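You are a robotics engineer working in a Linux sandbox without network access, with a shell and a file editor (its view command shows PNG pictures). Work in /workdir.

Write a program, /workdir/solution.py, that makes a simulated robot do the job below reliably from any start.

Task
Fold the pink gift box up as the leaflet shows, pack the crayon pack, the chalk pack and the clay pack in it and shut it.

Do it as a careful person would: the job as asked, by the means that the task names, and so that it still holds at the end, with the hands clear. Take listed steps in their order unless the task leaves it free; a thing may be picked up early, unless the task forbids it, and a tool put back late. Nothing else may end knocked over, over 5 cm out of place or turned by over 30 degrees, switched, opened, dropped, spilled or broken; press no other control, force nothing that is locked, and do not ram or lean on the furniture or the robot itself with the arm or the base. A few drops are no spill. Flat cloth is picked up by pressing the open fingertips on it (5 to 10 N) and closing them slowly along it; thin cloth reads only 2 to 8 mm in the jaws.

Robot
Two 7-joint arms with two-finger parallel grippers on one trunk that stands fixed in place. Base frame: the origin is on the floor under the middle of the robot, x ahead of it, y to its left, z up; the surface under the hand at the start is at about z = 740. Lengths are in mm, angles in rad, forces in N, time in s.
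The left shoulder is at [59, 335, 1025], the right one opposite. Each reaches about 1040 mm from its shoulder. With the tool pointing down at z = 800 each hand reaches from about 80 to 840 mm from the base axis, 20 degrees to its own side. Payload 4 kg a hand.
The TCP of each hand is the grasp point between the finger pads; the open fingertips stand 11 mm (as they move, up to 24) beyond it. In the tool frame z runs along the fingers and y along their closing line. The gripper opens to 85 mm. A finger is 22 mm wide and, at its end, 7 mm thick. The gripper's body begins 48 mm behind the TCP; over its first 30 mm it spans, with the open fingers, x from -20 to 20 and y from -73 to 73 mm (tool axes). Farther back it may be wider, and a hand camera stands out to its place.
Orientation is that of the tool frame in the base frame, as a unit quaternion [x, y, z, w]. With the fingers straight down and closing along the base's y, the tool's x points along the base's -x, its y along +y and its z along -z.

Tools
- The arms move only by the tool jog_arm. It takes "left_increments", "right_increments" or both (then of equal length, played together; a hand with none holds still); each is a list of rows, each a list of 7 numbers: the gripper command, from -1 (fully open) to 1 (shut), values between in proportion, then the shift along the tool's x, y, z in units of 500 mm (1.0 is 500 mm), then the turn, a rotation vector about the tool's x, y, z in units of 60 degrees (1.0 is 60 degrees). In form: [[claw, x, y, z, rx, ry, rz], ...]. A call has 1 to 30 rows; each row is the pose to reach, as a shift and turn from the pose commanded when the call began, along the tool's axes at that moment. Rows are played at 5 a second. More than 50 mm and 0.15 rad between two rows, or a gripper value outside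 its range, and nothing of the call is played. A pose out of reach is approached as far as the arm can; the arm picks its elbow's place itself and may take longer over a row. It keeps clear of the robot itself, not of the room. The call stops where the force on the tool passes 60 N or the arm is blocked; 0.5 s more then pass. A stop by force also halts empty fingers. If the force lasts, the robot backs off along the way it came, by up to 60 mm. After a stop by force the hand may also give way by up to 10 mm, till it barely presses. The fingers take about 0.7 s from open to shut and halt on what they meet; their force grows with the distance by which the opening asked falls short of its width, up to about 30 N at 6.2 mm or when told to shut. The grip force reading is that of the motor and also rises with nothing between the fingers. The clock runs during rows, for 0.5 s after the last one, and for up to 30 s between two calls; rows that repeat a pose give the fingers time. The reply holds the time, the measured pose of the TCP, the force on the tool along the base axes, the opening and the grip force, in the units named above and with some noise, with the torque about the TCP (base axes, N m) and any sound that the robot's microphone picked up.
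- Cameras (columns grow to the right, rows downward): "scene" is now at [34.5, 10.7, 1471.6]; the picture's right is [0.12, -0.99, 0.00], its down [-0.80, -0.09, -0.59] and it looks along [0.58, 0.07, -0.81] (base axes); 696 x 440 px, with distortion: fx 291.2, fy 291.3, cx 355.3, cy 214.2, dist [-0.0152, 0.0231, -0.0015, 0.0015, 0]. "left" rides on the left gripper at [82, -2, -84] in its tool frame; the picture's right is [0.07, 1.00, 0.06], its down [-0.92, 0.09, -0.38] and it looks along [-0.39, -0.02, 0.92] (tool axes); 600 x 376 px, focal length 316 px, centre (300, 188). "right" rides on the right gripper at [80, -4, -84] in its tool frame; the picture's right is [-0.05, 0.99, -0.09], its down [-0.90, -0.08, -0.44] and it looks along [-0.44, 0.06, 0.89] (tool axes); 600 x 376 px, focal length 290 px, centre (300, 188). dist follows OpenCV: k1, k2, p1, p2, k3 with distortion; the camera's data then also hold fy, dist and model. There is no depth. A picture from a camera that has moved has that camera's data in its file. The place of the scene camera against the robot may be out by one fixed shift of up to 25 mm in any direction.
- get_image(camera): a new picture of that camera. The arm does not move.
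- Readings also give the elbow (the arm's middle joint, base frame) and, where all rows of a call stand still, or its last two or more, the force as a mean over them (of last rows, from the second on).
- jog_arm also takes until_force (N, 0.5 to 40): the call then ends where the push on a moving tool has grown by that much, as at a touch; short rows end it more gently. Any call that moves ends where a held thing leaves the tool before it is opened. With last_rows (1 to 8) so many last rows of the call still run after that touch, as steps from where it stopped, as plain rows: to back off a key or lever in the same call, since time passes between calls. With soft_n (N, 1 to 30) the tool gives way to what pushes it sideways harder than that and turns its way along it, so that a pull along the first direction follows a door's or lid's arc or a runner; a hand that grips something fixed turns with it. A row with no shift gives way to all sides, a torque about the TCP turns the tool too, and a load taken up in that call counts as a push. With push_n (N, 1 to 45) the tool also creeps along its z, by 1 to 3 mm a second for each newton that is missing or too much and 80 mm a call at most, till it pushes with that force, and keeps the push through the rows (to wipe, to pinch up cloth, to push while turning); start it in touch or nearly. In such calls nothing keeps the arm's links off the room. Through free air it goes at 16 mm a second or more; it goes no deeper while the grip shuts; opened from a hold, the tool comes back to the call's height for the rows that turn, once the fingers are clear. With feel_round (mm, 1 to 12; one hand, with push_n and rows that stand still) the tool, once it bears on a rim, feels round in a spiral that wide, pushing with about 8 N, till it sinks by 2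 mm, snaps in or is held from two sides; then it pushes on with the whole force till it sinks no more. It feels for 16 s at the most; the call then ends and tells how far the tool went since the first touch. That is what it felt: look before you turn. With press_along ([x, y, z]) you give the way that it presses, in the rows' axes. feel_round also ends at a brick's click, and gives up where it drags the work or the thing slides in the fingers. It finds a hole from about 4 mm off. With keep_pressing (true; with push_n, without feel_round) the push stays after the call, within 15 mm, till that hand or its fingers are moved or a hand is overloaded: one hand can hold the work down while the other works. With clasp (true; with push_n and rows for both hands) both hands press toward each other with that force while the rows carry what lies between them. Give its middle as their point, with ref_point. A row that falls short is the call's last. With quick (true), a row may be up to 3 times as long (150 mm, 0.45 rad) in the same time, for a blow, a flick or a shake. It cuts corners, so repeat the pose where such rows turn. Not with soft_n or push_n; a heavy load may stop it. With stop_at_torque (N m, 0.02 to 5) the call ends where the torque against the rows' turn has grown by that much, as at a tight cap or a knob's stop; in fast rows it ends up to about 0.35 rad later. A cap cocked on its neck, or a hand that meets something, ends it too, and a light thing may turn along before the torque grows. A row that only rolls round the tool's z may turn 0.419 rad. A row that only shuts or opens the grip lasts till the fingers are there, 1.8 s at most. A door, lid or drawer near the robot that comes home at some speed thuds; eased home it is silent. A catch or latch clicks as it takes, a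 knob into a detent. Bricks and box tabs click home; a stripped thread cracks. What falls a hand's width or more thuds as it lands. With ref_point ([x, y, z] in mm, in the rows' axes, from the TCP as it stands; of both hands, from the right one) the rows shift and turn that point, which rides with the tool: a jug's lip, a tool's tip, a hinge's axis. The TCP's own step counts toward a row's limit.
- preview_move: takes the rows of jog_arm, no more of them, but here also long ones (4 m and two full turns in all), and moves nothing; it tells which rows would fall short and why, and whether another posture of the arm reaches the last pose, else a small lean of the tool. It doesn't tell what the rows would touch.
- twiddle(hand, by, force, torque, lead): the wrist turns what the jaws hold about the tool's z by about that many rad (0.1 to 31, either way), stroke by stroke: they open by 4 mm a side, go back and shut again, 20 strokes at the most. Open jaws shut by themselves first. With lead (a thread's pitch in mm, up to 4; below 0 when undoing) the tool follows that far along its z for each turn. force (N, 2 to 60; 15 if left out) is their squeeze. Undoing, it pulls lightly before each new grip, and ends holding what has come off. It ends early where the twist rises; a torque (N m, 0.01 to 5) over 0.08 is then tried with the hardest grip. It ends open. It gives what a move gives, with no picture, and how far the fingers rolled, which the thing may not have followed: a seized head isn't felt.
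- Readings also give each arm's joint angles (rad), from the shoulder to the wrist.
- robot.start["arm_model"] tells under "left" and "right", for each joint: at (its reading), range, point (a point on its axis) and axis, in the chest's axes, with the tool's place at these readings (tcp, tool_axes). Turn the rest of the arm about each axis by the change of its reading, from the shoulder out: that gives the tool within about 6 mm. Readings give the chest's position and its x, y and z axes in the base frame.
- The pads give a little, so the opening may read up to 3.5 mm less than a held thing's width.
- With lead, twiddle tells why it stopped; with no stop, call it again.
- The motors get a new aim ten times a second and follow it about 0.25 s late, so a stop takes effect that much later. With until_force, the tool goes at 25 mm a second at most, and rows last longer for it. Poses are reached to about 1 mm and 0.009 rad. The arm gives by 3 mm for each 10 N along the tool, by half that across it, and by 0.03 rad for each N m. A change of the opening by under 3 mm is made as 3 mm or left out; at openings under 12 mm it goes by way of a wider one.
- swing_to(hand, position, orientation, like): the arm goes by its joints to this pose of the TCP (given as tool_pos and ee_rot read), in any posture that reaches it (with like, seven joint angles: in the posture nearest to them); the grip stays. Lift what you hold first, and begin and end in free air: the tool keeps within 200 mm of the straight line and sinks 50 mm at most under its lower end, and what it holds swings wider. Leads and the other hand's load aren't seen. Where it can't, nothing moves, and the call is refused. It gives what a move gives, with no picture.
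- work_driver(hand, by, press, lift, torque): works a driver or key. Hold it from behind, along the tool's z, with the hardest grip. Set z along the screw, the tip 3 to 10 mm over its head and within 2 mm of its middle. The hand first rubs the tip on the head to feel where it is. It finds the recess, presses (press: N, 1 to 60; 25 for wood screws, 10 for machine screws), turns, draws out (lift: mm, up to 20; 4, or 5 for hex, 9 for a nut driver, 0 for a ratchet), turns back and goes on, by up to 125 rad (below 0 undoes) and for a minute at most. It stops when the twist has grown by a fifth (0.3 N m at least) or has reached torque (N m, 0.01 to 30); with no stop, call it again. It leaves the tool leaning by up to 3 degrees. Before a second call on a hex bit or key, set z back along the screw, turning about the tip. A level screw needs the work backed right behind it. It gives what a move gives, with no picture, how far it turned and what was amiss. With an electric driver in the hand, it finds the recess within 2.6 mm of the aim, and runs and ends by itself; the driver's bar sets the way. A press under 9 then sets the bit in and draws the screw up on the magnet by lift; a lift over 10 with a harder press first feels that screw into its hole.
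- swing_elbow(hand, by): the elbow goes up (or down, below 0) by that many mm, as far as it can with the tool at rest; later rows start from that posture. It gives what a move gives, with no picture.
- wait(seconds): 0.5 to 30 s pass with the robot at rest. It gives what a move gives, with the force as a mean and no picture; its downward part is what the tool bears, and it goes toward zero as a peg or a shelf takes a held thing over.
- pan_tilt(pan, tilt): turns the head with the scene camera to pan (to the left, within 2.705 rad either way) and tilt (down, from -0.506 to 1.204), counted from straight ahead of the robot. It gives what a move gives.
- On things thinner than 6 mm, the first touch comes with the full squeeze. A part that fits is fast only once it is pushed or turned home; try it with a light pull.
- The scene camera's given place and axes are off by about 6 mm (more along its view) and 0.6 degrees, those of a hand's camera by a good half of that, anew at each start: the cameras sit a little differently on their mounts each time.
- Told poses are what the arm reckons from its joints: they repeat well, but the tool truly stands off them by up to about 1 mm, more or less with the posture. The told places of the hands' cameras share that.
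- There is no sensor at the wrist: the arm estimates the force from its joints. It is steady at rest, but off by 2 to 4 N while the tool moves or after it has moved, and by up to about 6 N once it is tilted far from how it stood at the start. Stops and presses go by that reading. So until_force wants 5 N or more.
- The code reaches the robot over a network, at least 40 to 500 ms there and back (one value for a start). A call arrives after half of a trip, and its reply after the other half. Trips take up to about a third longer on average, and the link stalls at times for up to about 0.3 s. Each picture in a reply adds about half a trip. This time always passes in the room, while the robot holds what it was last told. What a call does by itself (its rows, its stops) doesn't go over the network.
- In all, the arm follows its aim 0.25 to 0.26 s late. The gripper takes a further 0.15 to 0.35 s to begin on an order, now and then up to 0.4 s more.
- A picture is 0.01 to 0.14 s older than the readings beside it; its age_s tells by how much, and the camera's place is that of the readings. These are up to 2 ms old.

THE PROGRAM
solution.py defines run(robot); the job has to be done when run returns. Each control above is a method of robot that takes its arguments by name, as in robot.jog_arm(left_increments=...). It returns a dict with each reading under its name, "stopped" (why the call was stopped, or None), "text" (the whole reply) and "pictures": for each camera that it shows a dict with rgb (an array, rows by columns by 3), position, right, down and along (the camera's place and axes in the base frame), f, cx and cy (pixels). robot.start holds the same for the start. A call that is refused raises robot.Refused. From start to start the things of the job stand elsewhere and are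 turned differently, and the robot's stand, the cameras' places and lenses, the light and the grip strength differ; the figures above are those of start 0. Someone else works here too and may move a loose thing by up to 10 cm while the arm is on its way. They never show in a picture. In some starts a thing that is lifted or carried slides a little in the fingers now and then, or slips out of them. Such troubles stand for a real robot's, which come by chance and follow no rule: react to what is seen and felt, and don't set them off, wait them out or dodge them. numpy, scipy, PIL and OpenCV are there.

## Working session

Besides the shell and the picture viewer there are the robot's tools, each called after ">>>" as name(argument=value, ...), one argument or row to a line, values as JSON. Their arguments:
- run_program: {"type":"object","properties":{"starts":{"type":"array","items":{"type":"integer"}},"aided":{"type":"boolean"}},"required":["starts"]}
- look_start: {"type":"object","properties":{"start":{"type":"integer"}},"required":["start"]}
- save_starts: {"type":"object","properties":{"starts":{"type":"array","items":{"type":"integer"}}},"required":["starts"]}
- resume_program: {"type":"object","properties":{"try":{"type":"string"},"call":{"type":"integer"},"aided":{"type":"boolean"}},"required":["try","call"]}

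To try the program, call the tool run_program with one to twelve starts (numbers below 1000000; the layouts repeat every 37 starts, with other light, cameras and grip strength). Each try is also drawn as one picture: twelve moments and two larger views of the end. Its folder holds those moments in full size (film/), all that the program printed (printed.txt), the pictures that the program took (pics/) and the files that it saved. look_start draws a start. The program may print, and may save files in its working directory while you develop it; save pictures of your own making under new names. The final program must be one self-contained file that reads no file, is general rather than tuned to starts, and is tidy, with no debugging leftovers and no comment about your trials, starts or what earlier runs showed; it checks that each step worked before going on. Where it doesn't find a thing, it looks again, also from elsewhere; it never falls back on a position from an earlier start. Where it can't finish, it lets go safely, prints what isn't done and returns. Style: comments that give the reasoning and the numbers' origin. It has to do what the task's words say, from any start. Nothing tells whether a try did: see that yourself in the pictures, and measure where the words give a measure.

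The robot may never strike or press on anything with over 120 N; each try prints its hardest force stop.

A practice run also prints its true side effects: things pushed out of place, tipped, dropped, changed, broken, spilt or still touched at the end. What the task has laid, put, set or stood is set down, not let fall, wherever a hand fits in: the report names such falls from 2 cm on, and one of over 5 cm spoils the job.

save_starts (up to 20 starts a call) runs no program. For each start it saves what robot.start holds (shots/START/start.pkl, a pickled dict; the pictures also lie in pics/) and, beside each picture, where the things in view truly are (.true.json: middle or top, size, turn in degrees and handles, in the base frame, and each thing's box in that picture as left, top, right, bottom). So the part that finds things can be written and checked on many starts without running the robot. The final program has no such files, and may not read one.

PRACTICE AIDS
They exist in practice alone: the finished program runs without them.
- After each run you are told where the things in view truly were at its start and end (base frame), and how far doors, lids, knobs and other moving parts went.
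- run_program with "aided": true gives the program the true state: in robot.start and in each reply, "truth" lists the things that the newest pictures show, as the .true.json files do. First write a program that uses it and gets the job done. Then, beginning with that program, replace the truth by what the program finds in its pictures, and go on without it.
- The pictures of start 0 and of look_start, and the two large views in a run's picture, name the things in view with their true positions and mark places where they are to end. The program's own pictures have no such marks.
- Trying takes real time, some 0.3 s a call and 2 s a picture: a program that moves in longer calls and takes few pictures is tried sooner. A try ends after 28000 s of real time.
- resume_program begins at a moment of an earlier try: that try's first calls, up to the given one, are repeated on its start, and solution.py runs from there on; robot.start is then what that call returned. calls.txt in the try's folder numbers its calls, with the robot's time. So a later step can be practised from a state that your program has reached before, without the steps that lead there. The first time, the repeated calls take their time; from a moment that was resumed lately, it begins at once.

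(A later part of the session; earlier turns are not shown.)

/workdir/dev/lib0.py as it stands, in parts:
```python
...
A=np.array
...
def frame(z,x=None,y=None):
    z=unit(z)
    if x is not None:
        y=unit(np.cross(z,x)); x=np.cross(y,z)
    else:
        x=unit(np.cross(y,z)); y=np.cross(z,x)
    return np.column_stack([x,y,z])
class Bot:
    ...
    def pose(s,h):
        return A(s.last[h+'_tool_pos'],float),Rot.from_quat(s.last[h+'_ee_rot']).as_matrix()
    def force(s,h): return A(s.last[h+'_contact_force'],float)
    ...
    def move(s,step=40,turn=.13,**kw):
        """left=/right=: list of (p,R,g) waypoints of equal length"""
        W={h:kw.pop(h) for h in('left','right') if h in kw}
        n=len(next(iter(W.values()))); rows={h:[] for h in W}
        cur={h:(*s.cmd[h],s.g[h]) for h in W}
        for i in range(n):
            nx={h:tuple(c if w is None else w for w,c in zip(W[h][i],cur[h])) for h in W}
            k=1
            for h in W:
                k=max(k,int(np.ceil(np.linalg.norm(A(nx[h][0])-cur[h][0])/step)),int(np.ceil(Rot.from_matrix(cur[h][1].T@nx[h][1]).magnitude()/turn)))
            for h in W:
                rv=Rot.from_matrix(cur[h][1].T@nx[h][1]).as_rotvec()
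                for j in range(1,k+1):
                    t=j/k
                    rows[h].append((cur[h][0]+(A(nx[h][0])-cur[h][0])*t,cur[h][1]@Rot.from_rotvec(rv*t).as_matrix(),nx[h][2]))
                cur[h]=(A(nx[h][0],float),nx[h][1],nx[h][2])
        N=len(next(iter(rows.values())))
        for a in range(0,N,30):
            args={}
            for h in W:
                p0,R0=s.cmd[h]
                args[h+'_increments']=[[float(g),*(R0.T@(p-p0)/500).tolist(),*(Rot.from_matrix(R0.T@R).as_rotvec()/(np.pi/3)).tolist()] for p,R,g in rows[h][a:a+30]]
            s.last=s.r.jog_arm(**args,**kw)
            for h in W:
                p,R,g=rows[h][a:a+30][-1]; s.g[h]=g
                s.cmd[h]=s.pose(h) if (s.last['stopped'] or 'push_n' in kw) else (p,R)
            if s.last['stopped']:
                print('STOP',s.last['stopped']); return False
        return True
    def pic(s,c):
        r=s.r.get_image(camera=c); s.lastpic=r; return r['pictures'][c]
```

View /workdir/v/a.png

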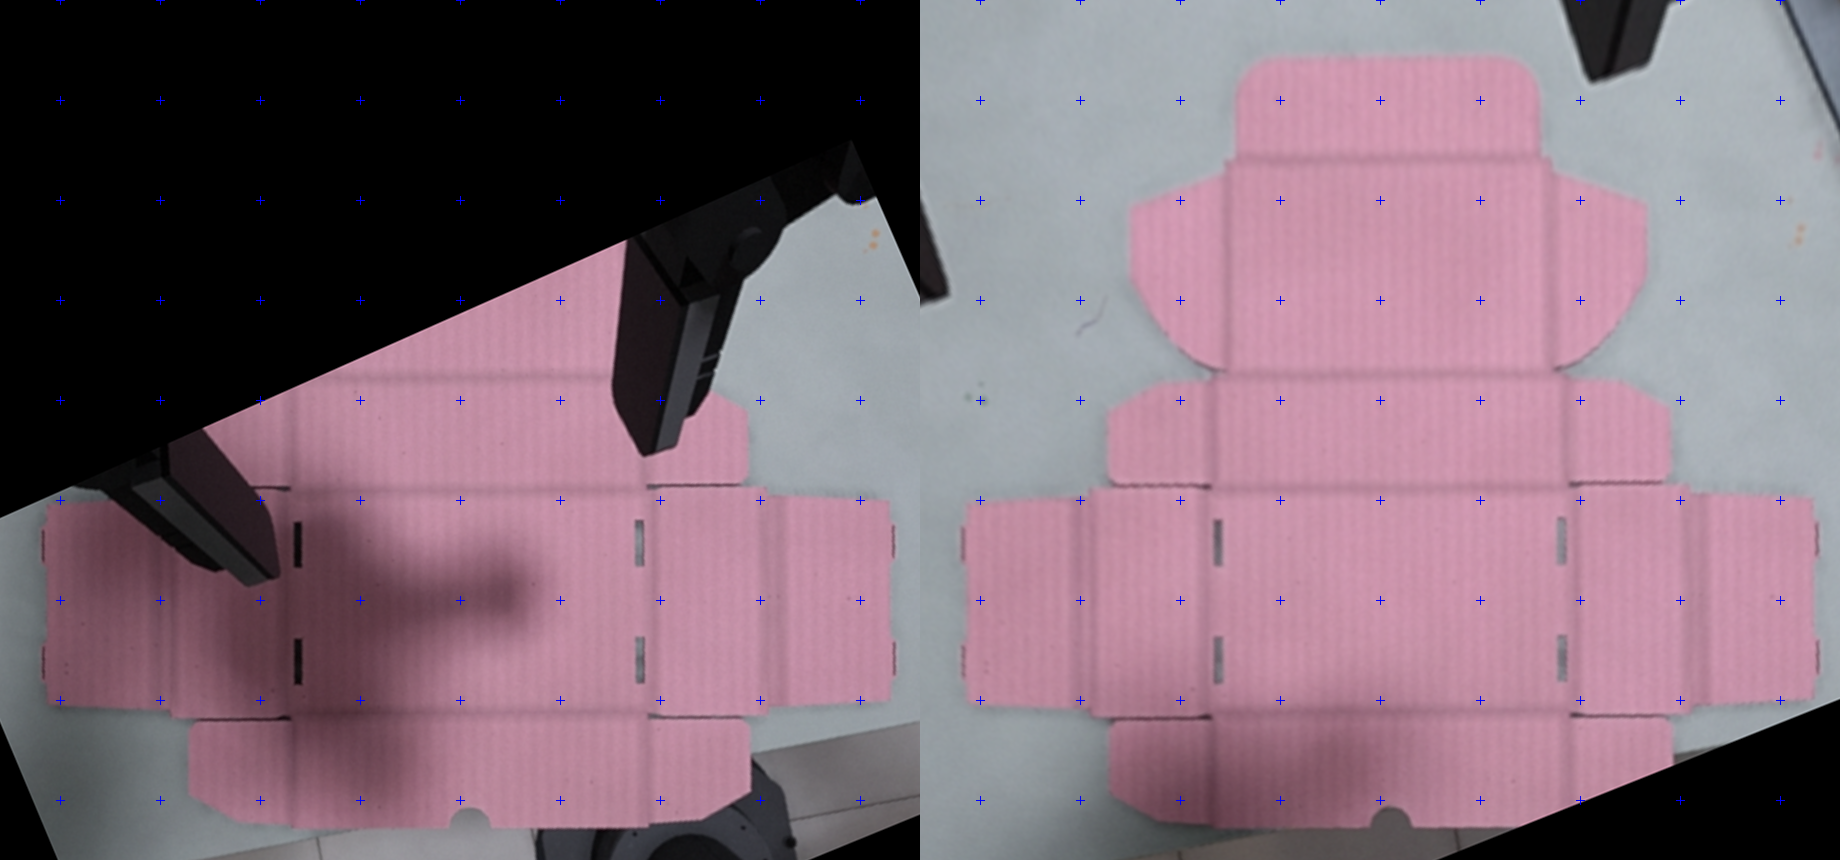

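```bash
cd /workdir
cat >> dev/lib0.py <<'E'
import re
rad=np.radians
def gcmd(w): return 1-2*w/85
def tiplen(w): return 11+np.sqrt(57.5**2-(w/2-5.5)**2)-44
SH={'back wall':'B','front wall':'F','left outer wall':'LO','right outer wall':'RO','left back ear':'lbe','right back ear':'rbe','left front ear':'lfe','right front ear':'rfe','left wall top':'LT','right wall top':'RT','lid':'lid','left inner wall':'LI','right inner wall':'RI','left lid wing':'lw','right lid wing':'rw','tuck flap':'tk'}
def Rz(a): return Rot.from_rotvec([0,0,a]).as_matrix()
def Ry(a): return Rot.from_rotvec([0,a,0]).as_matrix()
def Rx(a): return Rot.from_rotvec([a,0,0]).as_matrix()
class Dev(Bot):
    def truth(s): return {t['name']:t for t in s.last.get('truth',[])}
    def locate(s):
        T=s.truth(); B=T['pink gift box']
        s.Rb=Rz(rad(B['yaw']+90)); s.pb=A([*B['centre'][:2],B['centre'][2]-1.5])
        M={'back wall':(56.6,0),'front wall':(-56.6,0),'left outer wall':(0,93.3),'right outer wall':(0,-93.3)}
        X=[(m,T['pink gift box '+k]['pivot']) for k,m in M.items() if 'pink gift box '+k in T]+[((0,0),B['centre'])]
        m=A([x[0] for x in X]);p=A([x[1][:2] for x in X])
        if len(X)>=4:
            m0=m-m.mean(0);p0=p-p.mean(0)
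            a=np.arctan2((m0[:,0]*p0[:,1]-m0[:,1]*p0[:,0]).sum(),(m0*p0).sum()); a=(a+rad(B['yaw']+90))/2; s.Rb=Rz(a)
        s.pb[:2]=(p-m@s.Rb[:2,:2].T).mean(0)
        s.pb[2]=(B['centre'][2]-1.5+B['foot_top_z'][0])/2
    def P(s,pt,R,w=0,loc=(0,0,0)):
        """pose with the tip-frame point loc at box point pt"""
        Rw=s.Rb@R
        return (s.pb+s.Rb@A(pt,float)-Rw@(A(loc,float)+[0,0,tiplen(w)]),Rw,gcmd(w))
    def log(s,tag=''):
        T=s.truth(); o=f"{tag} t={s.last['time_s']}"
        if 'pink gift box' in T:
            B=T['pink gift box']; o+=f" box{(s.Rb.T@(A(B['centre'])-s.pb)).round().astype(int).tolist()} y{B['yaw']+90:.0f} t{B['tilt']:.0f}"
        o+=' '+' '.join(f"{SH[k[14:]]}={t['now']:.0f}" for k,t in T.items() if k[14:] in SH and abs(t['now'])>.5)
        for h in('left','right'):
            p,R=s.pose(h); tip=s.Rb.T@(p+R[:,2]*tiplen(max(0,s.last[h+'_opening']))-s.pb)
            o+=f" |{h[0]} {tip.round(1).tolist()} F{(s.Rb.T@s.force(h)).round(1).tolist()}"
            e=np.linalg.norm(p-s.cmd[h][0]); a=Rot.from_matrix(R.T@s.cmd[h][1]).magnitude()
            if e>4 or a>.04: o+=f' ERR {e:.0f} {a:.2f}'
        ex=[l for l in s.last['text'].split('\n') if not re.match(r'(time_s|left|right|chest|head)',l)]
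        print(o,*ex)
    def go(s,tag='',**kw):
        r=s.move(**kw); s.log(tag); return r
E
cat > dev/e2.py <<'E'
def run(robot):
    b=Dev(robot); b.locate(); print(b.pb,b.Rb)
    D=frame([0,0,-1],x=[-1,0,0])
    RH=frame([0,.6,-.8],x=[0,-1,0]); RH=frame([0,.6,-.8],x=[-1,0,0])
    RH=frame([0,.6,-.8],x=[0,1,0])
    def RL(t): return Ry(-rad(t))@frame([0,0,-1],x=[0,1,0])
    b.go('a',left=[b.P([-135,40,150],RL(0))],right=[b.P([20,-150,200],RH)])
    print(b.last['text'])
    b.go('a',left=[b.P([-135,40,10],RL(0))])
    b.go('touch',left=[b.P([-135,40,-5],RL(0))],step=1,until_force=6)
    print(b.last['text'])
    for z in (2,1,0,-1,-2,-3,1): b.go(f'z{z}',left=[b.P([-135,40,z],RL(0))]*3)
    b.go('r',right=[b.P([20,-50,30],RH)])
    b.go('r',right=[b.P([20,-50,5],RH,0,(-11,0,0))])
    b.go('r',right=[b.P([20,-50,0],RH,0,(-11,0,0))],step=2)
    b.pic('scene');b.pic('right')
    loc=(0,7,0)
    b.go('l',left=[b.P([-118,40,1.5],RL(5),0,loc)])
    for u in (-116,-114,-113,-112.5): b.go(f'u{u}',left=[b.P([u,40,1.5],RL(5),0,loc)]*2)
    def arc(a,r): return [-56.6-r*np.cos(rad(a)),40,1.5+r*np.sin(rad(a))]
    for a in (3,6,10,15,20,25,30): b.go(f'a{a}',left=[b.P(arc(a,55.8),RL(5+a*.7),0,loc)],step=3)
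    b.pic('right');b.pic('left')
    b.go('rel',left=[b.P(arc(30,65),RL(26),0,loc)],step=3)
    b.last=robot.wait(seconds=5); b.log('wait')
    b.pic('right');b.pic('left')
E
cat dev/lib0.py dev/e2.py > solution.py
cat > dev/sheet.py <<'E'
import sys,glob,cv2,numpy as np,os
# usage: sheet.py [run] [cols] [scale] [filter...]
a=sys.argv[1:]
run=sorted(glob.glob('runs/*'))[-1] if not a or a[0]=='-' else sorted(glob.glob(f'runs/{a[0]}*'))[-1]
cols=int(a[1]) if len(a)>1 else 3; sc=float(a[2]) if len(a)>2 else 1
fs=[f for f in sorted(glob.glob(run+'/pics/*.png')) if not os.path.basename(f).startswith('000')]
if len(a)>3: fs=eval('fs['+a[3]+']') if ':' in a[3] else [f for f in fs if any(k in os.path.basename(f) for k in a[3:])]
ims=[]
for f in fs:
    m=cv2.imread(f)
    if 'scene' in f: m=m[100:340,156:540]
    else: m=m[::-1,::-1]
    m=cv2.resize(m,(int(600*sc),int(376*sc)),interpolation=cv2.INTER_CUBIC if sc>=1 or 'scene' in f else cv2.INTER_AREA)
    cv2.putText(m,os.path.basename(f)[:-4],(4,14),0,.5,(0,255,255),1); ims.append(m)
while len(ims)%cols: ims.append(ims[0]*0)
cv2.imwrite('v/s.png',np.vstack([np.hstack(ims[i:i+cols]) for i in range(0,len(ims),cols)])); print(run,len(fs))
E
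cat > last.sh <<'E'
d=$(ls -d /workdir/runs/* | tail -1); cat $d/printed.txt
E
chmod +x last.sh
```

```text
(no output)
```

>>> run_program(
  starts=[30],
  aided=true,
)

```text
start 30: the program ran to its end; ended at 49 s after 33 calls; force stops 0; side effects: gift box is still touched; picture: runs/004_start30/film.png
truly, at the start (base frame, mm): pink gift box middle [450.0, 192.0, 745.0], turned -92.0 degrees; crayon pack middle [746.0, -181.0, 758.0], turned 84.0 degrees; pink gift box inside top [454.0, 192.0, 746.0], turned -92.0 degrees; chalk pack middle [667.0, -203.0, 761.0], turned -95.0 degrees; clay pack middle [593.0, -215.0, 759.0], turned -42.0 degrees; orange paint bottle middle [447.0, -338.0, 806.0], turned -78.0 degrees; gift board middle [678.0, -205.0, 746.0], turned 104.0 degrees; pink gift box front wall middle [365.0, 195.0, 745.0], turned to 0.0 degrees (shut 90.0, open 0.0); pink gift box right inner wall middle [443.0, 5.0, 745.0], turned to 0.0 degrees (shut 90.0, open 0.0); pink gift box right outer wall middle [446.0, 69.0, 745.0], turned to -0.0 degrees (shut 90.0, open 0.0); pink gift box back wall middle [536.0, 189.0, 745.0], turned to -0.0 degrees (shut 90.0, open 0.0); pink gift box right front ear middle [362.0, 80.0, 745.0], turned to -0.0 degrees (shut 90.0, open 0.0); pink gift box right wall top middle [444.0, 37.0, 745.0], turned to 0.0 degrees (shut 90.0, open 0.0); pink gift box left outer wall middle [455.0, 314.0, 745.0], turned to -0.0 degrees (shut 90.0, open 0.0); pink gift box left front ear middle [371.0, 310.0, 745.0], turned to -0.0 degrees (shut 90.0, open 0.0); pink gift box right back ear middle [530.0, 74.0, 745.0], turned to 0.0 degrees (shut 90.0, open 0.0)
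truly, at the end (base frame, mm): pink gift box middle [450.0, 192.0, 745.0], turned -92.0 degrees; pink gift box inside top [454.0, 192.0, 746.0], turned -92.0 degrees; chalk pack middle [667.0, -203.0, 761.0], turned -95.0 degrees; clay pack middle [593.0, -215.0, 759.0], turned -42.0 degrees; pink gift box front wall middle [365.0, 195.0, 745.0], turned to 0.0 degrees (shut 90.0, open 0.0); pink gift box right outer wall middle [446.0, 70.0, 745.0], turned to 0.0 degrees (shut 90.0, open 0.0); pink gift box right back ear middle [530.0, 74.0, 745.0], turned to 0.0 degrees (shut 90.0, open 0.0); pink gift box back wall middle [536.0, 189.0, 745.0], turned to 0.0 degrees (shut 90.0, open 0.0); pink gift box left front ear middle [371.0, 310.0, 745.0], turned to 0.0 degrees (shut 90.0, open 0.0); pink gift box right wall top middle [444.0, 37.0, 745.0], turned to -0.0 degrees (shut 90.0, open 0.0); pink gift box right front ear middle [362.0, 81.0, 745.0], turned to 0.0 degrees (shut 90.0, open 0.0); pink gift box right inner wall middle [443.0, 6.0, 745.0], turned to 0.0 degrees (shut 90.0, open 0.0); pink gift box left outer wall middle [455.0, 314.0, 745.0], turned to 0.0 degrees (shut 90.0, open 0.0); pink gift box right lid wing middle [617.0, 82.0, 745.0], turned to 0.0 degrees (shut 90.0, open 0.0); pink gift box lid middle [620.0, 185.0, 745.0], turned to -0.0 degrees (shut 90.0, open 0.0); pink gift box left back ear middle [539.0, 303.0, 745.0], turned to 0.0 degrees (shut 90.0, open 0.0)
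truly, parts that move: pink gift box front wall turns from 90 (shut) to 0 (open) degrees: 0 at the start, 0 to 0 on the way, 0 at the end; pink gift box right inner wall turns from 90 (shut) to 0 (open) degrees: 0 at the start, 0 to 0 on the way, 0 at the end; pink gift box right outer wall turns from 90 (shut) to 0 (open) degrees: -0 at the start, -0 to -0 on the way, 0 at the end; pink gift box back wall turns from 90 (shut) to 0 (open) degrees: -0 at the start, -0 to -0 on the way, 0 at the end; pink gift box right front ear turns from 90 (shut) to 0 (open) degrees: -0 at the start, -0 to -0 on the way, 0 at the end; pink gift box right wall top turns from 90 (shut) to 0 (open) degrees: 0 at the start, 0 to 0 on the way, -0 at the end; pink gift box left outer wall turns from 90 (shut) to 0 (open) degrees: -0 at the start, -0 to -0 on the way, 0 at the end; pink gift box left front ear turns from 90 (shut) to 0 (open) degrees: -0 at the start, -0 to -0 on the way, 0 at the end
 t=15.1 box[0, 0, 2] y-2 t0  |l [-135.2, 40.1, -0.7] F[-0.7, -0.3, -0.5] |r [20.1, -150.7, 199.6] F[-1.5, -1.0, -0.8]
z-2 t=16.5 box[0, 0, 2] y-2 t0  |l [-135.2, 40.1, -0.7] F[-1.1, -0.1, 1.7] |r [20.1, -150.8, 199.6] F[-1.4, -1.2, -0.6]
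z-3 t=18.0 box[0, 0, 2] y-2 t0  |l [-135.2, 40.1, -0.7] F[-1.7, 0.3, 4.6] |r [20.1, -150.8, 199.6] F[-1.3, -1.1, -0.7]
z1 t=19.4 box[0, 0, 2] y-2 t0  |l [-135.3, 40.1, 1.3] F[-1.1, -0.0, -1.4] |r [20.2, -150.8, 199.6] F[-1.4, -1.2, -0.8]
r t=21.3 box[0, 0, 2] y-2 t0  |l [-135.2, 40.2, 1.3] F[-1.3, 0.5, -1.3] |r [20.5, -50.7, 28.7] F[-1.9, -1.6, 4.8]
r t=22.3 box[0, 0, 2] y-2 t0  |l [-135.3, 40.0, 1.2] F[-1.1, 0.4, -1.2] |r [21.1, -42.0, 10.6] F[-2.3, -0.8, 2.8]
r t=23.7 box[0, 0, 2] y-2 t0  |l [-135.3, 40.0, 1.3] F[-1.3, 0.4, -1.2] |r [20.8, -42.2, 8.9] F[-2.9, -2.6, 8.1]
l t=25.8 box[0, 0, 2] y-2 t0  |l [-125.8, 38.8, 1.4] F[-1.3, 0.8, -0.2] |r [20.8, -42.2, 8.9] F[-2.8, -2.7, 8.1]
u-116 t=27.1 box[0, 0, 2] y-2 t0  |l [-123.5, 39.9, 1.4] F[-0.6, 1.0, 0.6] |r [20.8, -42.2, 8.9] F[-2.7, -2.5, 8.2]
u-114 t=28.3 box[0, 0, 2] y-2 t0  |l [-121.6, 39.0, 1.5] F[-0.4, 0.7, 0.8] |r [20.8, -42.2, 8.9] F[-2.8, -2.6, 7.9]
u-113 t=29.5 box[0, 0, 2] y-2 t0  |l [-120.9, 39.0, 1.4] F[-0.1, 0.5, 0.5] |r [20.8, -42.2, 8.9] F[-2.8, -2.6, 8.1]
u-112.5 t=30.8 box[0, 0, 2] y-2 t0  |l [-119.9, 39.3, 1.5] F[0.1, 0.4, 0.2] |r [20.8, -42.2, 8.9] F[-2.9, -2.5, 8.0]
a3 t=31.8 box[0, 0, 2] y-2 t0  |l [-119.7, 38.7, 4.0] F[0.3, -0.1, -0.3] |r [20.8, -42.1, 8.9] F[-2.8, -2.9, 8.6]
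a6 t=32.9 box[0, 0, 2] y-2 t0  |l [-119.6, 39.0, 6.6] F[0.1, 0.3, 0.0] |r [20.8, -42.1, 8.9] F[-2.9, -2.5, 8.0]
a10 t=34.2 box[0, 0, 2] y-2 t0  |l [-117.2, 38.6, 10.2] F[0.0, 1.8, -0.4] |r [20.8, -42.1, 8.9] F[-2.8, -2.4, 8.0]
a15 t=35.5 box[0, 0, 2] y-2 t0  |l [-116.5, 38.7, 11.3] F[0.1, 2.0, -0.2] ERR 4 0.06 |r [20.9, -42.0, 9.0] F[-2.8, -2.3, 8.0]
a20 t=36.7 box[0, 0, 2] y-2 t0  |l [-113.6, 37.6, 13.1] F[-1.2, 1.1, -0.5] ERR 7 0.11 |r [20.9, -42.0, 9.0] F[-2.8, -2.6, 8.2]
a25 t=38.0 box[0, 0, 2] y-2 t0  |l [-111.1, 36.9, 14.1] F[-1.0, 1.5, -0.9] ERR 10 0.17 |r [20.9, -42.0, 9.0] F[-2.7, -2.4, 8.3]
a30 t=39.2 box[0, 0, 2] y-2 t0  |l [-109.1, 35.5, 15.7] F[-0.5, 1.0, -1.0] ERR 12 0.22 |r [20.9, -42.0, 9.0] F[-2.9, -2.8, 8.3]
rel t=42.0 box[0, 0, 2] y-2 t0  |l [-113.8, 35.4, 22.6] F[1.3, 0.9, -1.8] ERR 13 0.22 |r [20.9, -42.0, 9.0] F[-2.8, -2.4, 8.2]
wait t=47.9 box[0, 0, 2] y-2 t0  |l [-113.8, 35.5, 22.5] F[1.3, 0.8, -2.0] ERR 13 0.22 |r [20.9, -42.0, 9.0] F[-2.7, -2.4, 8.2]
```

```bash
cd /workdir; ./last.sh | grep -vE '^(chest|head|right|time)' | head -30; python3 dev/sheet.py - 3 1
```

```text
[450.4  192.   743.25] [[ 0.99935348  0.03595319  0.        ]
 [-0.03595319  0.99935348 -0.        ]
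 [-0.          0.          1.        ]]
a t=3.7 box[0, 0, 2] y-2 t0  |l [-134.7, 40.0, 149.5] F[-1.3, 0.7, 0.8] |r [20.4, -150.4, 199.8] F[-1.2, -3.1, 1.9]
left_tool_pos: [317.2, 236.9, 917.0]
left_ee_rot: [0.719, 0.695, 0.0, 0.001]
left_contact_force: [-1.3, 0.7, 0.8]
left_wrist_torque: [-0.28, -0.11, 0.11]
left_opening: 0.0
left_grasp_force: 16.9
left_joint angles: [-0.597, 1.084, -1.939, 2.197, 0.972, 1.552, 3.058]
left_elbow: [357.0, 549.0, 1226.7]
left joints allow a turn about the tool's z of: [0.349, -6.283]
a t=5.5 box[0, 0, 2] y-2 t0  |l [-135.4, 39.7, 9.6] F[-1.1, -0.1, 0.7] |r [20.2, -150.8, 199.7] F[-1.3, -1.0, -0.6]
STOP stopped in row 15 (left hand): the force on the tool changed by as much as was asked; the commanded pose now lies on the row's line, as far along as the tool got
touch t=9.3 box[0, 0, 2] y-2 t0  |l [-134.6, 40.2, -1.0] F[-0.5, 0.8, -0.1] |r [20.2, -150.8, 199.6] F[-1.4, -1.2, -0.9] stopped in row 15 (left hand): the force on the tool changed by as much as was asked; the commanded pose now lies on the row's line, as far along as the tool got
left_tool_pos: [317.3, 237.0, 766.5]
left_ee_rot: [0.719, 0.695, 0.001, 0.001]
left_contact_force: [-0.5, 0.8, -0.1]
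left_wrist_torque: [-0.18, -0.06, 0.14]
left_opening: 0.0
left_grasp_force: 16.7
left_joint angles: [-0.482, 1.4, -1.602, 2.393, 1.433, 1.466, 2.84]
left_elbow: [421.1, 531.9, 1102.9]
left joints allow a turn about the tool's z of: [0.175, -6.283]
stopped in row 15 (left hand): the force on the tool changed by as much as was asked; the commanded pose now lies on the row's line, as far along as the tool got
z2 t=10.8 box[0, 0, 2] y-2 t0  |l [-135.2, 40.3, 1.9] F[-0.7, -0.4, -0.9] |r [20.2, -150.8, 199.6] F[-1.4, -1.1, -0.8]
z1 t=12.2 box[0, 0, 2] y-2 t0  |l [-135.4, 40.1, 0.8] F[-1.2, -0.0, -0.6] |r [20.2, -150.8, 199.6] F[-1.6, -1.2, -0.9]
z0 t=13.7 box[0, 0, 2] y-2 t0  |l [-135.2, 40.1, 0.0] F[-1.0, -0.1, -0.8] |r [20.2, -150.8, 199.6] F[-1.5, -1.3, -0.7]
z-1 t=15.1 box[0, 0, 2] y-2 t0  |l [-135.2, 40.1, -0.7] F[-0.7, -0.3, -0.5] |r [20.1, -150.7, 199.6] F[-1.5, -1.0, -0.8]
runs/004_start30 6
```

View /workdir/v/s.png

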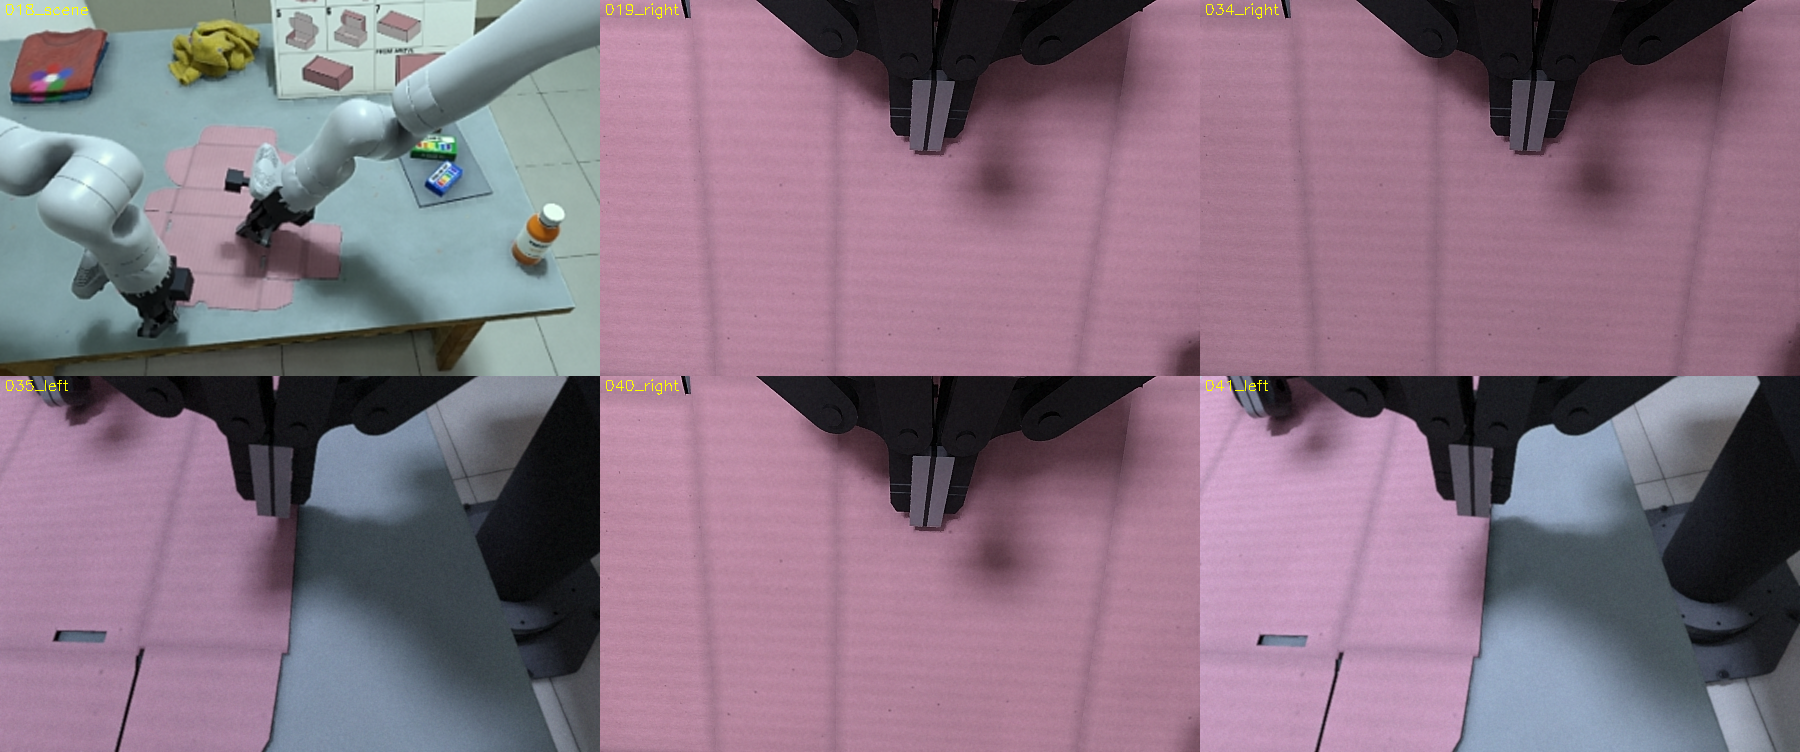

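```bash
cd /workdir; python3 - <<'E'
s=open('dev/lib0.py').read()
s=s.replace("import re\n","import re,builtins\ndef print(*a): builtins.print(*a,file=open('log.txt','a'))\n")
s=s.replace("""o+=f" |{h[0]} {tip.round(1).tolist()} F{(s.Rb.T@s.force(h)).round(1).tolist()}\"""","""o+=f" |{h[0]} "+','.join(f'{x:.1f}' for x in tip)+' F'+','.join(f'{x:.0f}' for x in s.Rb.T@s.force(h))""")
s=s.replace("print(o,*ex)","print(o,*[e[:110] for e in ex])").replace("print('STOP',s.last['stopped']); return False","return False")
open('dev/lib0.py','w').write(s)
E
cat > last.sh <<'E'
d=$(ls -d /workdir/runs/* | tail -1); cat $d/log.txt
E
cat > dev/e2.py <<'E'
def run(robot):
    b=Dev(robot); b.locate(); print(b.pb)
    RH=frame([0,.6,-.8],x=[0,1,0])
    def RL(t): return Ry(-rad(t))@frame([0,0,-1],x=[0,-1,0])
    b.go('a',left=[b.P([-135,40,150],RL(0))],right=[b.P([20,-150,200],RH)])
    b.go('a',left=[b.P([-135,40,10],RL(0))],right=[b.P([20,-60,20],RH,0,(-11,0,0))])
    b.go(f'z',left=[b.P([-135,40,-3],RL(0))],right=[b.P([20,-60,-2],RH,0,(-11,0,0))],step=4)
    print(b.last['left_joint angles'])
    loc=(0,-6.5,0)
    b.go('l',left=[b.P([-118,40,1],RL(5),0,loc)])
    for u in (-115,-114,-113,-112): b.go(f'u{u}',left=[b.P([u,40,1],RL(5),0,loc)]*2)
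    def arc(a,r): return [-56.6-r*np.cos(rad(a)),40,1+r*np.sin(rad(a))]
    for a in (3,6,10,15,20,25,30): b.go(f'a{a}',left=[b.P(arc(a,55.4),RL(5+a*.7),0,loc)],step=3)
    b.pic('left')
    b.go('rel',left=[b.P(arc(30,65),RL(26),0,loc)],step=3)
    b.last=robot.wait(seconds=5); b.log('wait')
    b.pic('left')
E
cat dev/lib0.py dev/e2.py > solution.py
```

```text
(no output)
```

>>> run_program(
  starts=[3],
  aided=true,
)

```text
start 3: the program ran to its end; ended at 30 s after 19 calls; force stops 0; side effects: gift box is still touched; picture: runs/005_start3/film.png
truly, at the start (base frame, mm): pink gift box middle [533.0, 253.0, 749.0], turned -82.0 degrees; crayon pack middle [510.0, -117.0, 762.0], turned -42.0 degrees; pink gift box inside top [537.0, 254.0, 750.0], turned -82.0 degrees; chalk pack middle [539.0, -191.0, 764.0], turned 23.0 degrees; clay pack middle [617.0, -269.0, 763.0], turned -122.0 degrees; gift board middle [559.0, -194.0, 750.0], turned -153.0 degrees; pink gift box right front ear middle [465.0, 128.0, 749.0], turned to -0.0 degrees (shut 90.0, open 0.0); pink gift box front wall middle [448.0, 242.0, 749.0], turned to 0.0 degrees (shut 90.0, open 0.0); pink gift box right outer wall middle [549.0, 132.0, 749.0], turned to -0.0 degrees (shut 90.0, open 0.0); box leaflet middle [836.0, -161.0, 880.0], turned -99.0 degrees; pink gift box right inner wall middle [558.0, 68.0, 749.0], turned to 0.0 degrees (shut 90.0, open 0.0); pink gift box right wall top middle [553.0, 100.0, 749.0], turned to 0.0 degrees (shut 90.0, open 0.0); pink gift box left front ear middle [434.0, 356.0, 749.0], turned to -0.0 degrees (shut 90.0, open 0.0); pink gift box right back ear middle [632.0, 150.0, 749.0], turned to 0.0 degrees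 (shut 90.0, open 0.0); pink gift box back wall middle [618.0, 264.0, 749.0], turned to -0.0 degrees (shut 90.0, open 0.0); pink gift box left outer wall middle [517.0, 375.0, 749.0], turned to -0.0 degrees (shut 90.0, open 0.0)
truly, at the end (base frame, mm): pink gift box middle [533.0, 253.0, 749.0], turned -82.0 degrees; crayon pack middle [510.0, -117.0, 762.0], turned -42.0 degrees; pink gift box inside top [537.0, 254.0, 750.0], turned -82.0 degrees; chalk pack middle [539.0, -191.0, 764.0], turned 23.0 degrees; clay pack middle [617.0, -269.0, 763.0], turned -122.0 degrees; pink gift box right outer wall middle [549.0, 132.0, 749.0], turned to 0.0 degrees (shut 90.0, open 0.0); pink gift box front wall middle [449.0, 242.0, 749.0], turned to -0.0 degrees (shut 90.0, open 0.0); pink gift box right back ear middle [632.0, 151.0, 749.0], turned to 0.0 degrees (shut 90.0, open 0.0); pink gift box back wall middle [618.0, 265.0, 749.0], turned to 0.0 degrees (shut 90.0, open 0.0); pink gift box right wall top middle [554.0, 100.0, 749.0], turned to -0.0 degrees (shut 90.0, open 0.0); pink gift box left front ear middle [435.0, 356.0, 749.0], turned to 0.0 degrees (shut 90.0, open 0.0); pink gift box right front ear middle [465.0, 128.0, 749.0], turned to 0.0 degrees (shut 90.0, open 0.0); pink gift box right inner wall middle [558.0, 68.0, 749.0], turned to 0.0 degrees (shut 90.0, open 0.0); pink gift box right lid wing middle [716.0, 173.0, 749.0], turned to 0.0 degrees (shut 90.0, open 0.0); pink gift box left outer wall middle [517.0, 375.0, 749.0], turned to -0.0 degrees (shut 90.0, open 0.0); pink gift box lid middle [701.0, 276.0, 749.0], turned to -0.0 degrees (shut 90.0, open 0.0)
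truly, parts that move: pink gift box right front ear turns from 90 (shut) to 0 (open) degrees: -0 at the start, -0 to -0 on the way, 0 at the end; pink gift box front wall turns from 90 (shut) to 0 (open) degrees: 0 at the start, 0 to 0 on the way, -0 at the end; pink gift box right outer wall turns from 90 (shut) to 0 (open) degrees: -0 at the start, -0 to -0 on the way, 0 at the end; pink gift box right inner wall turns from 90 (shut) to 0 (open) degrees: 0 at the start, 0 to 0 on the way, 0 at the end; pink gift box right wall top turns from 90 (shut) to 0 (open) degrees: 0 at the start, 0 to 0 on the way, -0 at the end; pink gift box left front ear turns from 90 (shut) to 0 (open) degrees: -0 at the start, -0 to -0 on the way, 0 at the end; pink gift box right back ear turns from 90 (shut) to 0 (open) degrees: 0 at the start, 0 to 0 on the way, 0 at the end; pink gift box back wall turns from 90 (shut) to 0 (open) degrees: -0 at the start, -0 to -0 on the way, 0 at the end
```

```bash
cd /workdir; ./last.sh; python3 dev/sheet.py - 2 1
```

```text
[533.   253.4  747.25]
a t=3.6 box[0, 0, 2] y8 t0  |l -134.8,40.5,150.0 F-1,1,1 |r 20.5,-149.5,199.7 F0,2,2
a t=5.4 box[0, 0, 2] y8 t0  |l -135.9,40.2,9.7 F-0,1,0 |r 20.5,-49.9,27.2 F-1,2,0
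z t=7.3 box[0, 0, 2] y8 t0  |l -134.8,40.4,-0.6 F-1,1,6 |r 20.5,-50.5,8.6 F-2,2,7 ERR 4 0.01
[-0.07, 0.613, -0.309, 2.206, 0.489, 0.386, 0.789]
l t=8.3 box[0, 0, 2] y8 t0  |l -124.9,40.8,0.6 F-1,1,-1 |r 20.6,-50.5,8.6 F-2,2,8 ERR 4 0.00
u-115 t=9.5 box[0, 0, 2] y8 t0  |l -121.7,40.3,0.9 F-0,1,-0 |r 20.6,-50.5,8.6 F-2,2,7 ERR 4 0.00
u-114 t=10.6 box[0, 0, 2] y8 t0  |l -121.0,39.8,0.9 F-0,1,-1 |r 20.6,-50.5,8.6 F-2,2,7 ERR 4 0.00
u-113 t=11.8 box[0, 0, 2] y8 t0  |l -119.9,40.5,0.9 F-0,1,-1 |r 20.6,-50.5,8.6 F-2,2,7 ERR 4 0.00
u-112 t=12.9 box[0, 0, 2] y8 t0  |l -119.1,40.3,1.2 F-1,1,0 |r 20.6,-50.5,8.6 F-2,2,7 ERR 4 0.00
a3 t=13.9 box[0, 0, 2] y8 t0  |l -119.7,40.0,3.3 F-1,1,0 |r 20.6,-50.5,8.6 F-2,2,8 ERR 4 0.00
a6 t=14.9 box[0, 0, 2] y8 t0  |l -118.8,40.5,5.7 F-2,-0,-1 |r 20.6,-50.5,8.6 F-2,2,8 ERR 4 0.00
a10 t=16.0 box[0, 0, 2] y8 t0  |l -118.2,39.8,9.5 F-0,1,-1 |r 20.6,-50.5,8.6 F-2,2,7 ERR 4 0.00
a15 t=17.3 box[0, 0, 2] y8 t0  |l -116.7,39.4,13.7 F-0,1,-0 |r 20.6,-50.5,8.6 F-2,2,8 ERR 4 0.00
a20 t=18.5 box[0, 0, 2] y8 t0  |l -115.5,40.4,17.5 F-1,0,0 |r 20.6,-50.4,8.6 F-2,2,7 ERR 4 0.00
a25 t=20.0 box[0, 0, 2] y8 t0  |l -112.6,40.4,22.1 F-0,1,-1 |r 20.6,-50.4,8.6 F-2,2,7 ERR 4 0.00
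a30 t=21.3 box[0, 0, 2] y8 t0  |l -112.1,40.5,22.8 F-2,1,-1 ERR 3 0.06 |r 20.6,-50.4,8.6 F-2,2,8 ERR 4 0.00
rel t=23.4 box[0, 0, 2] y8 t0  |l -120.5,40.3,28.6 F0,1,-0 ERR 2 0.06 |r 20.6,-50.4,8.6 F-2,2,8 ERR 4 0.00
wait t=29.1 box[0, 0, 2] y8 t0  |l -120.4,40.4,28.5 F0,1,-0 ERR 2 0.06 |r 20.7,-50.4,8.6 F-2,2,7 ERR 4 0.00
runs/005_start3 2
```

```bash
cd /workdir; cat > dev/e2.py <<'E'
def run(robot):
    b=Dev(robot); b.locate(); print(b.pb)
    RH=frame([0,.6,-.8],x=[0,1,0])
    def RL(t): return Ry(-rad(t))@frame([0,0,-1],x=[0,-1,0])
    b.go('a',left=[b.P([-135,40,150],RL(0))],right=[b.P([20,-150,200],RH)])
    b.go('a',left=[b.P([-135,40,10],RL(0))],right=[b.P([20,-60,20],RH,0,(-11,0,0))])
    b.go(f'z',left=[b.P([-135,40,-3],RL(0))],right=[b.P([20,-60,-3],RH,0,(-11,0,0))],step=4)
    for u in (-100,-116,-118,-120,-122):
        b.go(f'probe{u}',left=[b.P([u,40,8],RL(0)),b.P([u,40,8],RL(0)),b.P([u,40,-2],RL(0))],step=4)
        b.move(left=[b.P([u,40,8],RL(0))])
    b.go('l',left=[b.P([-125,40,8],RL(0)),b.P([-125,40,-.5],RL(0))],step=4)
    for u in (-121,-120,-119,-118,-117,-116,-115): b.go(f'u{u}',left=[b.P([u,40,-.5],RL(0))]*2)
    b.pic('left')
    def arc(a,r): return [-56.6-r*np.cos(rad(a)),40,-.5+r*np.sin(rad(a))]
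    for a in (3,6,10,15,20,25,30): b.go(f'a{a}',left=[b.P(arc(a,58.4),RL(0),0)],step=3)
    b.pic('left')
    b.go('rel',left=[b.P(arc(30,75),RL(0),0)],step=3)
    b.last=robot.wait(seconds=5); b.log('wait')
    b.pic('left')
E
cat dev/lib0.py dev/e2.py > solution.py
```

```text
(no output)
```

>>> run_program(
  starts=[3],
  aided=true,
)

```text
start 3: the program ran to its end; ended at 50 s after 33 calls; force stops 0; side effects: gift box is still touched; picture: runs/006_start3/film.png
truly, at the start (base frame, mm): pink gift box middle [533.0, 253.0, 749.0], turned -82.0 degrees; crayon pack middle [510.0, -117.0, 762.0], turned -42.0 degrees; pink gift box inside top [537.0, 254.0, 750.0], turned -82.0 degrees; chalk pack middle [539.0, -191.0, 764.0], turned 23.0 degrees; clay pack middle [617.0, -269.0, 763.0], turned -122.0 degrees; gift board middle [559.0, -194.0, 750.0], turned -153.0 degrees; pink gift box right front ear middle [465.0, 128.0, 749.0], turned to -0.0 degrees (shut 90.0, open 0.0); pink gift box front wall middle [448.0, 242.0, 749.0], turned to 0.0 degrees (shut 90.0, open 0.0); pink gift box right outer wall middle [549.0, 132.0, 749.0], turned to -0.0 degrees (shut 90.0, open 0.0); box leaflet middle [836.0, -161.0, 880.0], turned -99.0 degrees; pink gift box right inner wall middle [558.0, 68.0, 749.0], turned to 0.0 degrees (shut 90.0, open 0.0); pink gift box right wall top middle [553.0, 100.0, 749.0], turned to 0.0 degrees (shut 90.0, open 0.0); pink gift box left front ear middle [434.0, 356.0, 749.0], turned to -0.0 degrees (shut 90.0, open 0.0); pink gift box right back ear middle [632.0, 150.0, 749.0], turned to 0.0 degrees (shut 90.0, open 0.0); pink gift box back wall middle [618.0, 264.0, 749.0], turned to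 -0.0 degrees (shut 90.0, open 0.0); pink gift box left outer wall middle [517.0, 375.0, 749.0], turned to -0.0 degrees (shut 90.0, open 0.0)
truly, at the end (base frame, mm): pink gift box middle [536.0, 254.0, 749.0], turned -83.0 degrees; crayon pack middle [510.0, -117.0, 762.0], turned -42.0 degrees; pink gift box inside top [540.0, 254.0, 750.0], turned -83.0 degrees; chalk pack middle [539.0, -191.0, 764.0], turned 23.0 degrees; clay pack middle [617.0, -269.0, 763.0], turned -122.0 degrees; pink gift box right outer wall middle [551.0, 132.0, 749.0], turned to 0.0 degrees (shut 90.0, open 0.0); pink gift box front wall middle [452.0, 244.0, 749.0], turned to -0.0 degrees (shut 90.0, open 0.0); pink gift box right back ear middle [633.0, 150.0, 749.0], turned to 0.0 degrees (shut 90.0, open 0.0); pink gift box back wall middle [621.0, 264.0, 749.0], turned to 0.0 degrees (shut 90.0, open 0.0); pink gift box right wall top middle [554.0, 100.0, 749.0], turned to -0.0 degrees (shut 90.0, open 0.0); pink gift box left front ear middle [439.0, 358.0, 749.0], turned to 0.0 degrees (shut 90.0, open 0.0); pink gift box right front ear middle [466.0, 130.0, 749.0], turned to 0.0 degrees (shut 90.0, open 0.0); pink gift box right inner wall middle [558.0, 69.0, 749.0], turned to -0.0 degrees (shut 90.0, open 0.0); pink gift box right lid wing middle [718.0, 171.0, 749.0], turned to 0.0 degrees (shut 90.0, open 0.0); pink gift box left outer wall middle [522.0, 376.0, 749.0], turned to 0.0 degrees (shut 90.0, open 0.0); pink gift box lid middle [705.0, 274.0, 749.0], turned to -0.0 degrees (shut 90.0, open 0.0)
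truly, parts that move: pink gift box right front ear turns from 90 (shut) to 0 (open) degrees: -0 at the start, -0 to -0 on the way, 0 at the end; pink gift box front wall turns from 90 (shut) to 0 (open) degrees: 0 at the start, 0 to 0 on the way, -0 at the end; pink gift box right outer wall turns from 90 (shut) to 0 (open) degrees: -0 at the start, -0 to -0 on the way, 0 at the end; pink gift box right inner wall turns from 90 (shut) to 0 (open) degrees: 0 at the start, 0 to 0 on the way, -0 at the end; pink gift box right wall top turns from 90 (shut) to 0 (open) degrees: 0 at the start, 0 to 0 on the way, -0 at the end; pink gift box left front ear turns from 90 (shut) to 0 (open) degrees: -0 at the start, -0 to -0 on the way, 0 at the end; pink gift box right back ear turns from 90 (shut) to 0 (open) degrees: 0 at the start, 0 to 0 on the way, 0 at the end; pink gift box back wall turns from 90 (shut) to 0 (open) degrees: -0 at the start, -0 to -0 on the way, 0 at the end
```

```bash
cd /workdir; ./last.sh; python3 dev/sheet.py - 3 1
```

```text
[533.   253.4  747.25]
a t=3.6 box[0, 0, 2] y8 t0  |l -134.8,40.5,150.0 F-1,1,1 |r 20.5,-149.5,199.7 F0,2,2
a t=5.4 box[0, 0, 2] y8 t0  |l -135.9,40.2,9.7 F-0,1,0 |r 20.5,-49.9,27.2 F-1,2,0
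z t=7.3 box[0, 0, 2] y8 t0  |l -134.9,40.4,-0.6 F-1,1,6 |r 20.7,-50.4,8.5 F-2,2,8 ERR 5 0.01
probe-100 t=10.9 box[0, 0, 2] y8 t0  |l -100.5,40.7,2.1 F-1,2,10 ERR 4 0.00 |r 20.7,-50.4,8.5 F-2,2,8 ERR 5 0.01
probe-116 t=14.4 box[0, 0, 2] y8 t0  |l -115.8,40.3,1.8 F-1,1,10 |r 20.7,-50.4,8.5 F-2,2,8 ERR 5 0.01
probe-118 t=17.1 box[0, 0, 2] y8 t0  |l -118.3,40.2,0.9 F-1,1,8 |r 20.7,-50.4,8.5 F-2,2,8 ERR 5 0.01
probe-120 t=19.9 box[0, 0, 2] y8 t0  |l -121.2,40.2,-0.6 F-0,0,3 |r 20.7,-50.4,8.5 F-2,2,8 ERR 5 0.00
probe-122 t=22.6 box[0, 0, 2] y8 t0  |l -123.1,40.2,-0.4 F-1,1,5 |r 20.7,-50.3,8.5 F-2,2,8 ERR 5 0.01
l t=25.1 box[0, 0, 2] y8 t0  |l -125.4,40.3,-0.1 F-1,0,1 |r 20.7,-50.3,8.5 F-2,2,8 ERR 5 0.00
u-121 t=26.3 box[0, 0, 2] y8 t0  |l -121.8,40.6,0.1 F-0,0,1 |r 20.8,-50.3,8.5 F-2,2,8 ERR 5 0.00
u-120 t=27.5 box[0, 0, 2] y8 t0  |l -120.7,40.4,-0.5 F-0,1,1 |r 20.8,-50.3,8.5 F-2,2,8 ERR 5 0.00
u-119 t=28.6 box[0, 0, 2] y8 t0  |l -120.2,39.9,-0.4 F-0,1,1 |r 20.8,-50.3,8.5 F-2,2,8 ERR 5 0.00
u-118 t=29.8 box[1, 0, 2] y7 t0  |l -119.0,41.0,-0.5 F-1,1,1 |r 21.1,-50.2,8.5 F-1,3,7 ERR 5 0.00
u-117 t=31.0 box[1, 0, 2] y7 t0  |l -118.3,41.0,-0.3 F-2,1,1 |r 21.7,-50.3,8.4 F-0,3,7 ERR 5 0.01
u-116 t=32.1 box[3, 0, 2] y7 t0  |l -116.6,40.8,-0.1 F-3,2,1 |r 22.2,-50.4,8.6 F0,2,7 ERR 5 0.01
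u-115 t=33.3 box[3, 0, 2] y7 t0  |l -116.1,40.7,0.0 F-3,2,1 |r 22.4,-50.5,8.6 F0,3,7 ERR 5 0.01
a3 t=34.8 box[3, 0, 2] y7 t0  |l -114.7,40.2,2.7 F0,2,-0 |r 22.5,-50.5,8.6 F0,2,7 ERR 6 0.01
a6 t=36.0 box[3, 0, 2] y7 t0  |l -115.5,40.3,6.3 F0,0,0 |r 22.5,-50.5,8.5 F0,3,7 ERR 5 0.01
a10 t=37.2 box[3, 0, 2] y7 t0  |l -114.6,39.9,9.2 F-0,0,0 |r 22.5,-50.5,8.6 F0,2,7 ERR 6 0.01
a15 t=38.4 box[3, 0, 2] y7 t0  |l -113.1,40.7,14.6 F0,0,-1 |r 22.5,-50.5,8.6 F0,2,7 ERR 6 0.01
a20 t=39.5 box[3, 0, 2] y7 t0  |l -111.5,40.3,19.9 F0,0,1 |r 22.5,-50.5,8.6 F0,3,7 ERR 6 0.01
a25 t=40.7 box[3, 0, 2] y7 t0  |l -109.8,40.9,24.6 F0,1,1 |r 22.5,-50.5,8.6 F0,3,7 ERR 6 0.01
a30 t=41.8 box[3, 0, 2] y7 t0  |l -107.5,40.0,28.8 F0,1,1 |r 22.5,-50.5,8.6 F0,3,7 ERR 6 0.01
rel t=44.2 box[3, 0, 2] y7 t0  |l -122.0,40.3,37.3 F1,0,-2 |r 22.5,-50.5,8.5 F0,3,7 ERR 5 0.01
wait t=50.0 box[3, 0, 2] y7 t0  |l -121.9,40.3,37.2 F1,0,-2 |r 22.5,-50.5,8.6 F0,2,7 ERR 6 0.01
runs/006_start3 3
```

```bash
cd /workdir; cat > dev/e2.py <<'E'
def run(robot):
    b=Dev(robot); b.locate(); print(b.pb)
    RH=frame([-.2,.5,-.8],x=[0,1,0])
    def RL(t): return Ry(-rad(t))@frame([0,0,-1],x=[0,-1,0])
    RS=frame([0,0,-1],x=[-1,0,0])
    b.go('a',left=[b.P([-135,25,150],RS)],right=[b.P([40,-150,200],RH)])
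    b.go('a',left=[b.P([-135,25,10],RS)],right=[b.P([40,-5,20],RH,0,(-11,0,0))])
    b.go(f'z',left=[b.P([-135,25,-1],RS)],right=[b.P([40,-5,-9],RH,0,(-11,0,0))],step=4)
    for u in (-126,-124,-122,-120): b.go(f'u{u}',left=[b.P([u,25,-.5],RS)]*2)
    def arc(a,r,v=25): return [-56.6-r*np.cos(rad(a)),v,-.5+r*np.sin(rad(a))]
    for a in (3,6,10,15,20,25,30): b.go(f'a{a}',left=[b.P(arc(a,52.4),RS,0,(-11,0,0))],step=3)
    b.pic('left')
    b.go('rel',left=[b.P(arc(30,75),RS,0,(-11,0,0))],step=3)
    b.last=robot.wait(seconds=5); b.log('wait')
    b.pic('left')
    # left side flap with inner face of open gripper
    def RV(t): return Rx(-rad(t))@RS
    w=50; loc=(0,w/2,0)
    b.go('l',left=[b.P([-135,25,80],RS),b.P([0,225,80],RV(8),w,loc),b.P([0,225,10],RV(8),w,loc)])
    b.go('l',left=[b.P([0,225,-.5],RV(8),w,loc)],step=3)
    for v in (214,212,210,208): b.go(f'v{v}',left=[b.P([0,v,0],RV(8),w,loc)]*2,step=4)
    for a in (2,4,7,10,15,20): b.go(f'a{a}',left=[b.P([0,93.3+114.7*np.cos(rad(a)),114.7*np.sin(rad(a))],RV(8+a),w,loc)],step=3)
    b.pic('left')
    b.go('rel',left=[b.P([0,225,40],RV(28),w,loc)],step=3)
    b.pic('left')
E
cat dev/lib0.py dev/e2.py > solution.py
```

```text
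(no output)
```

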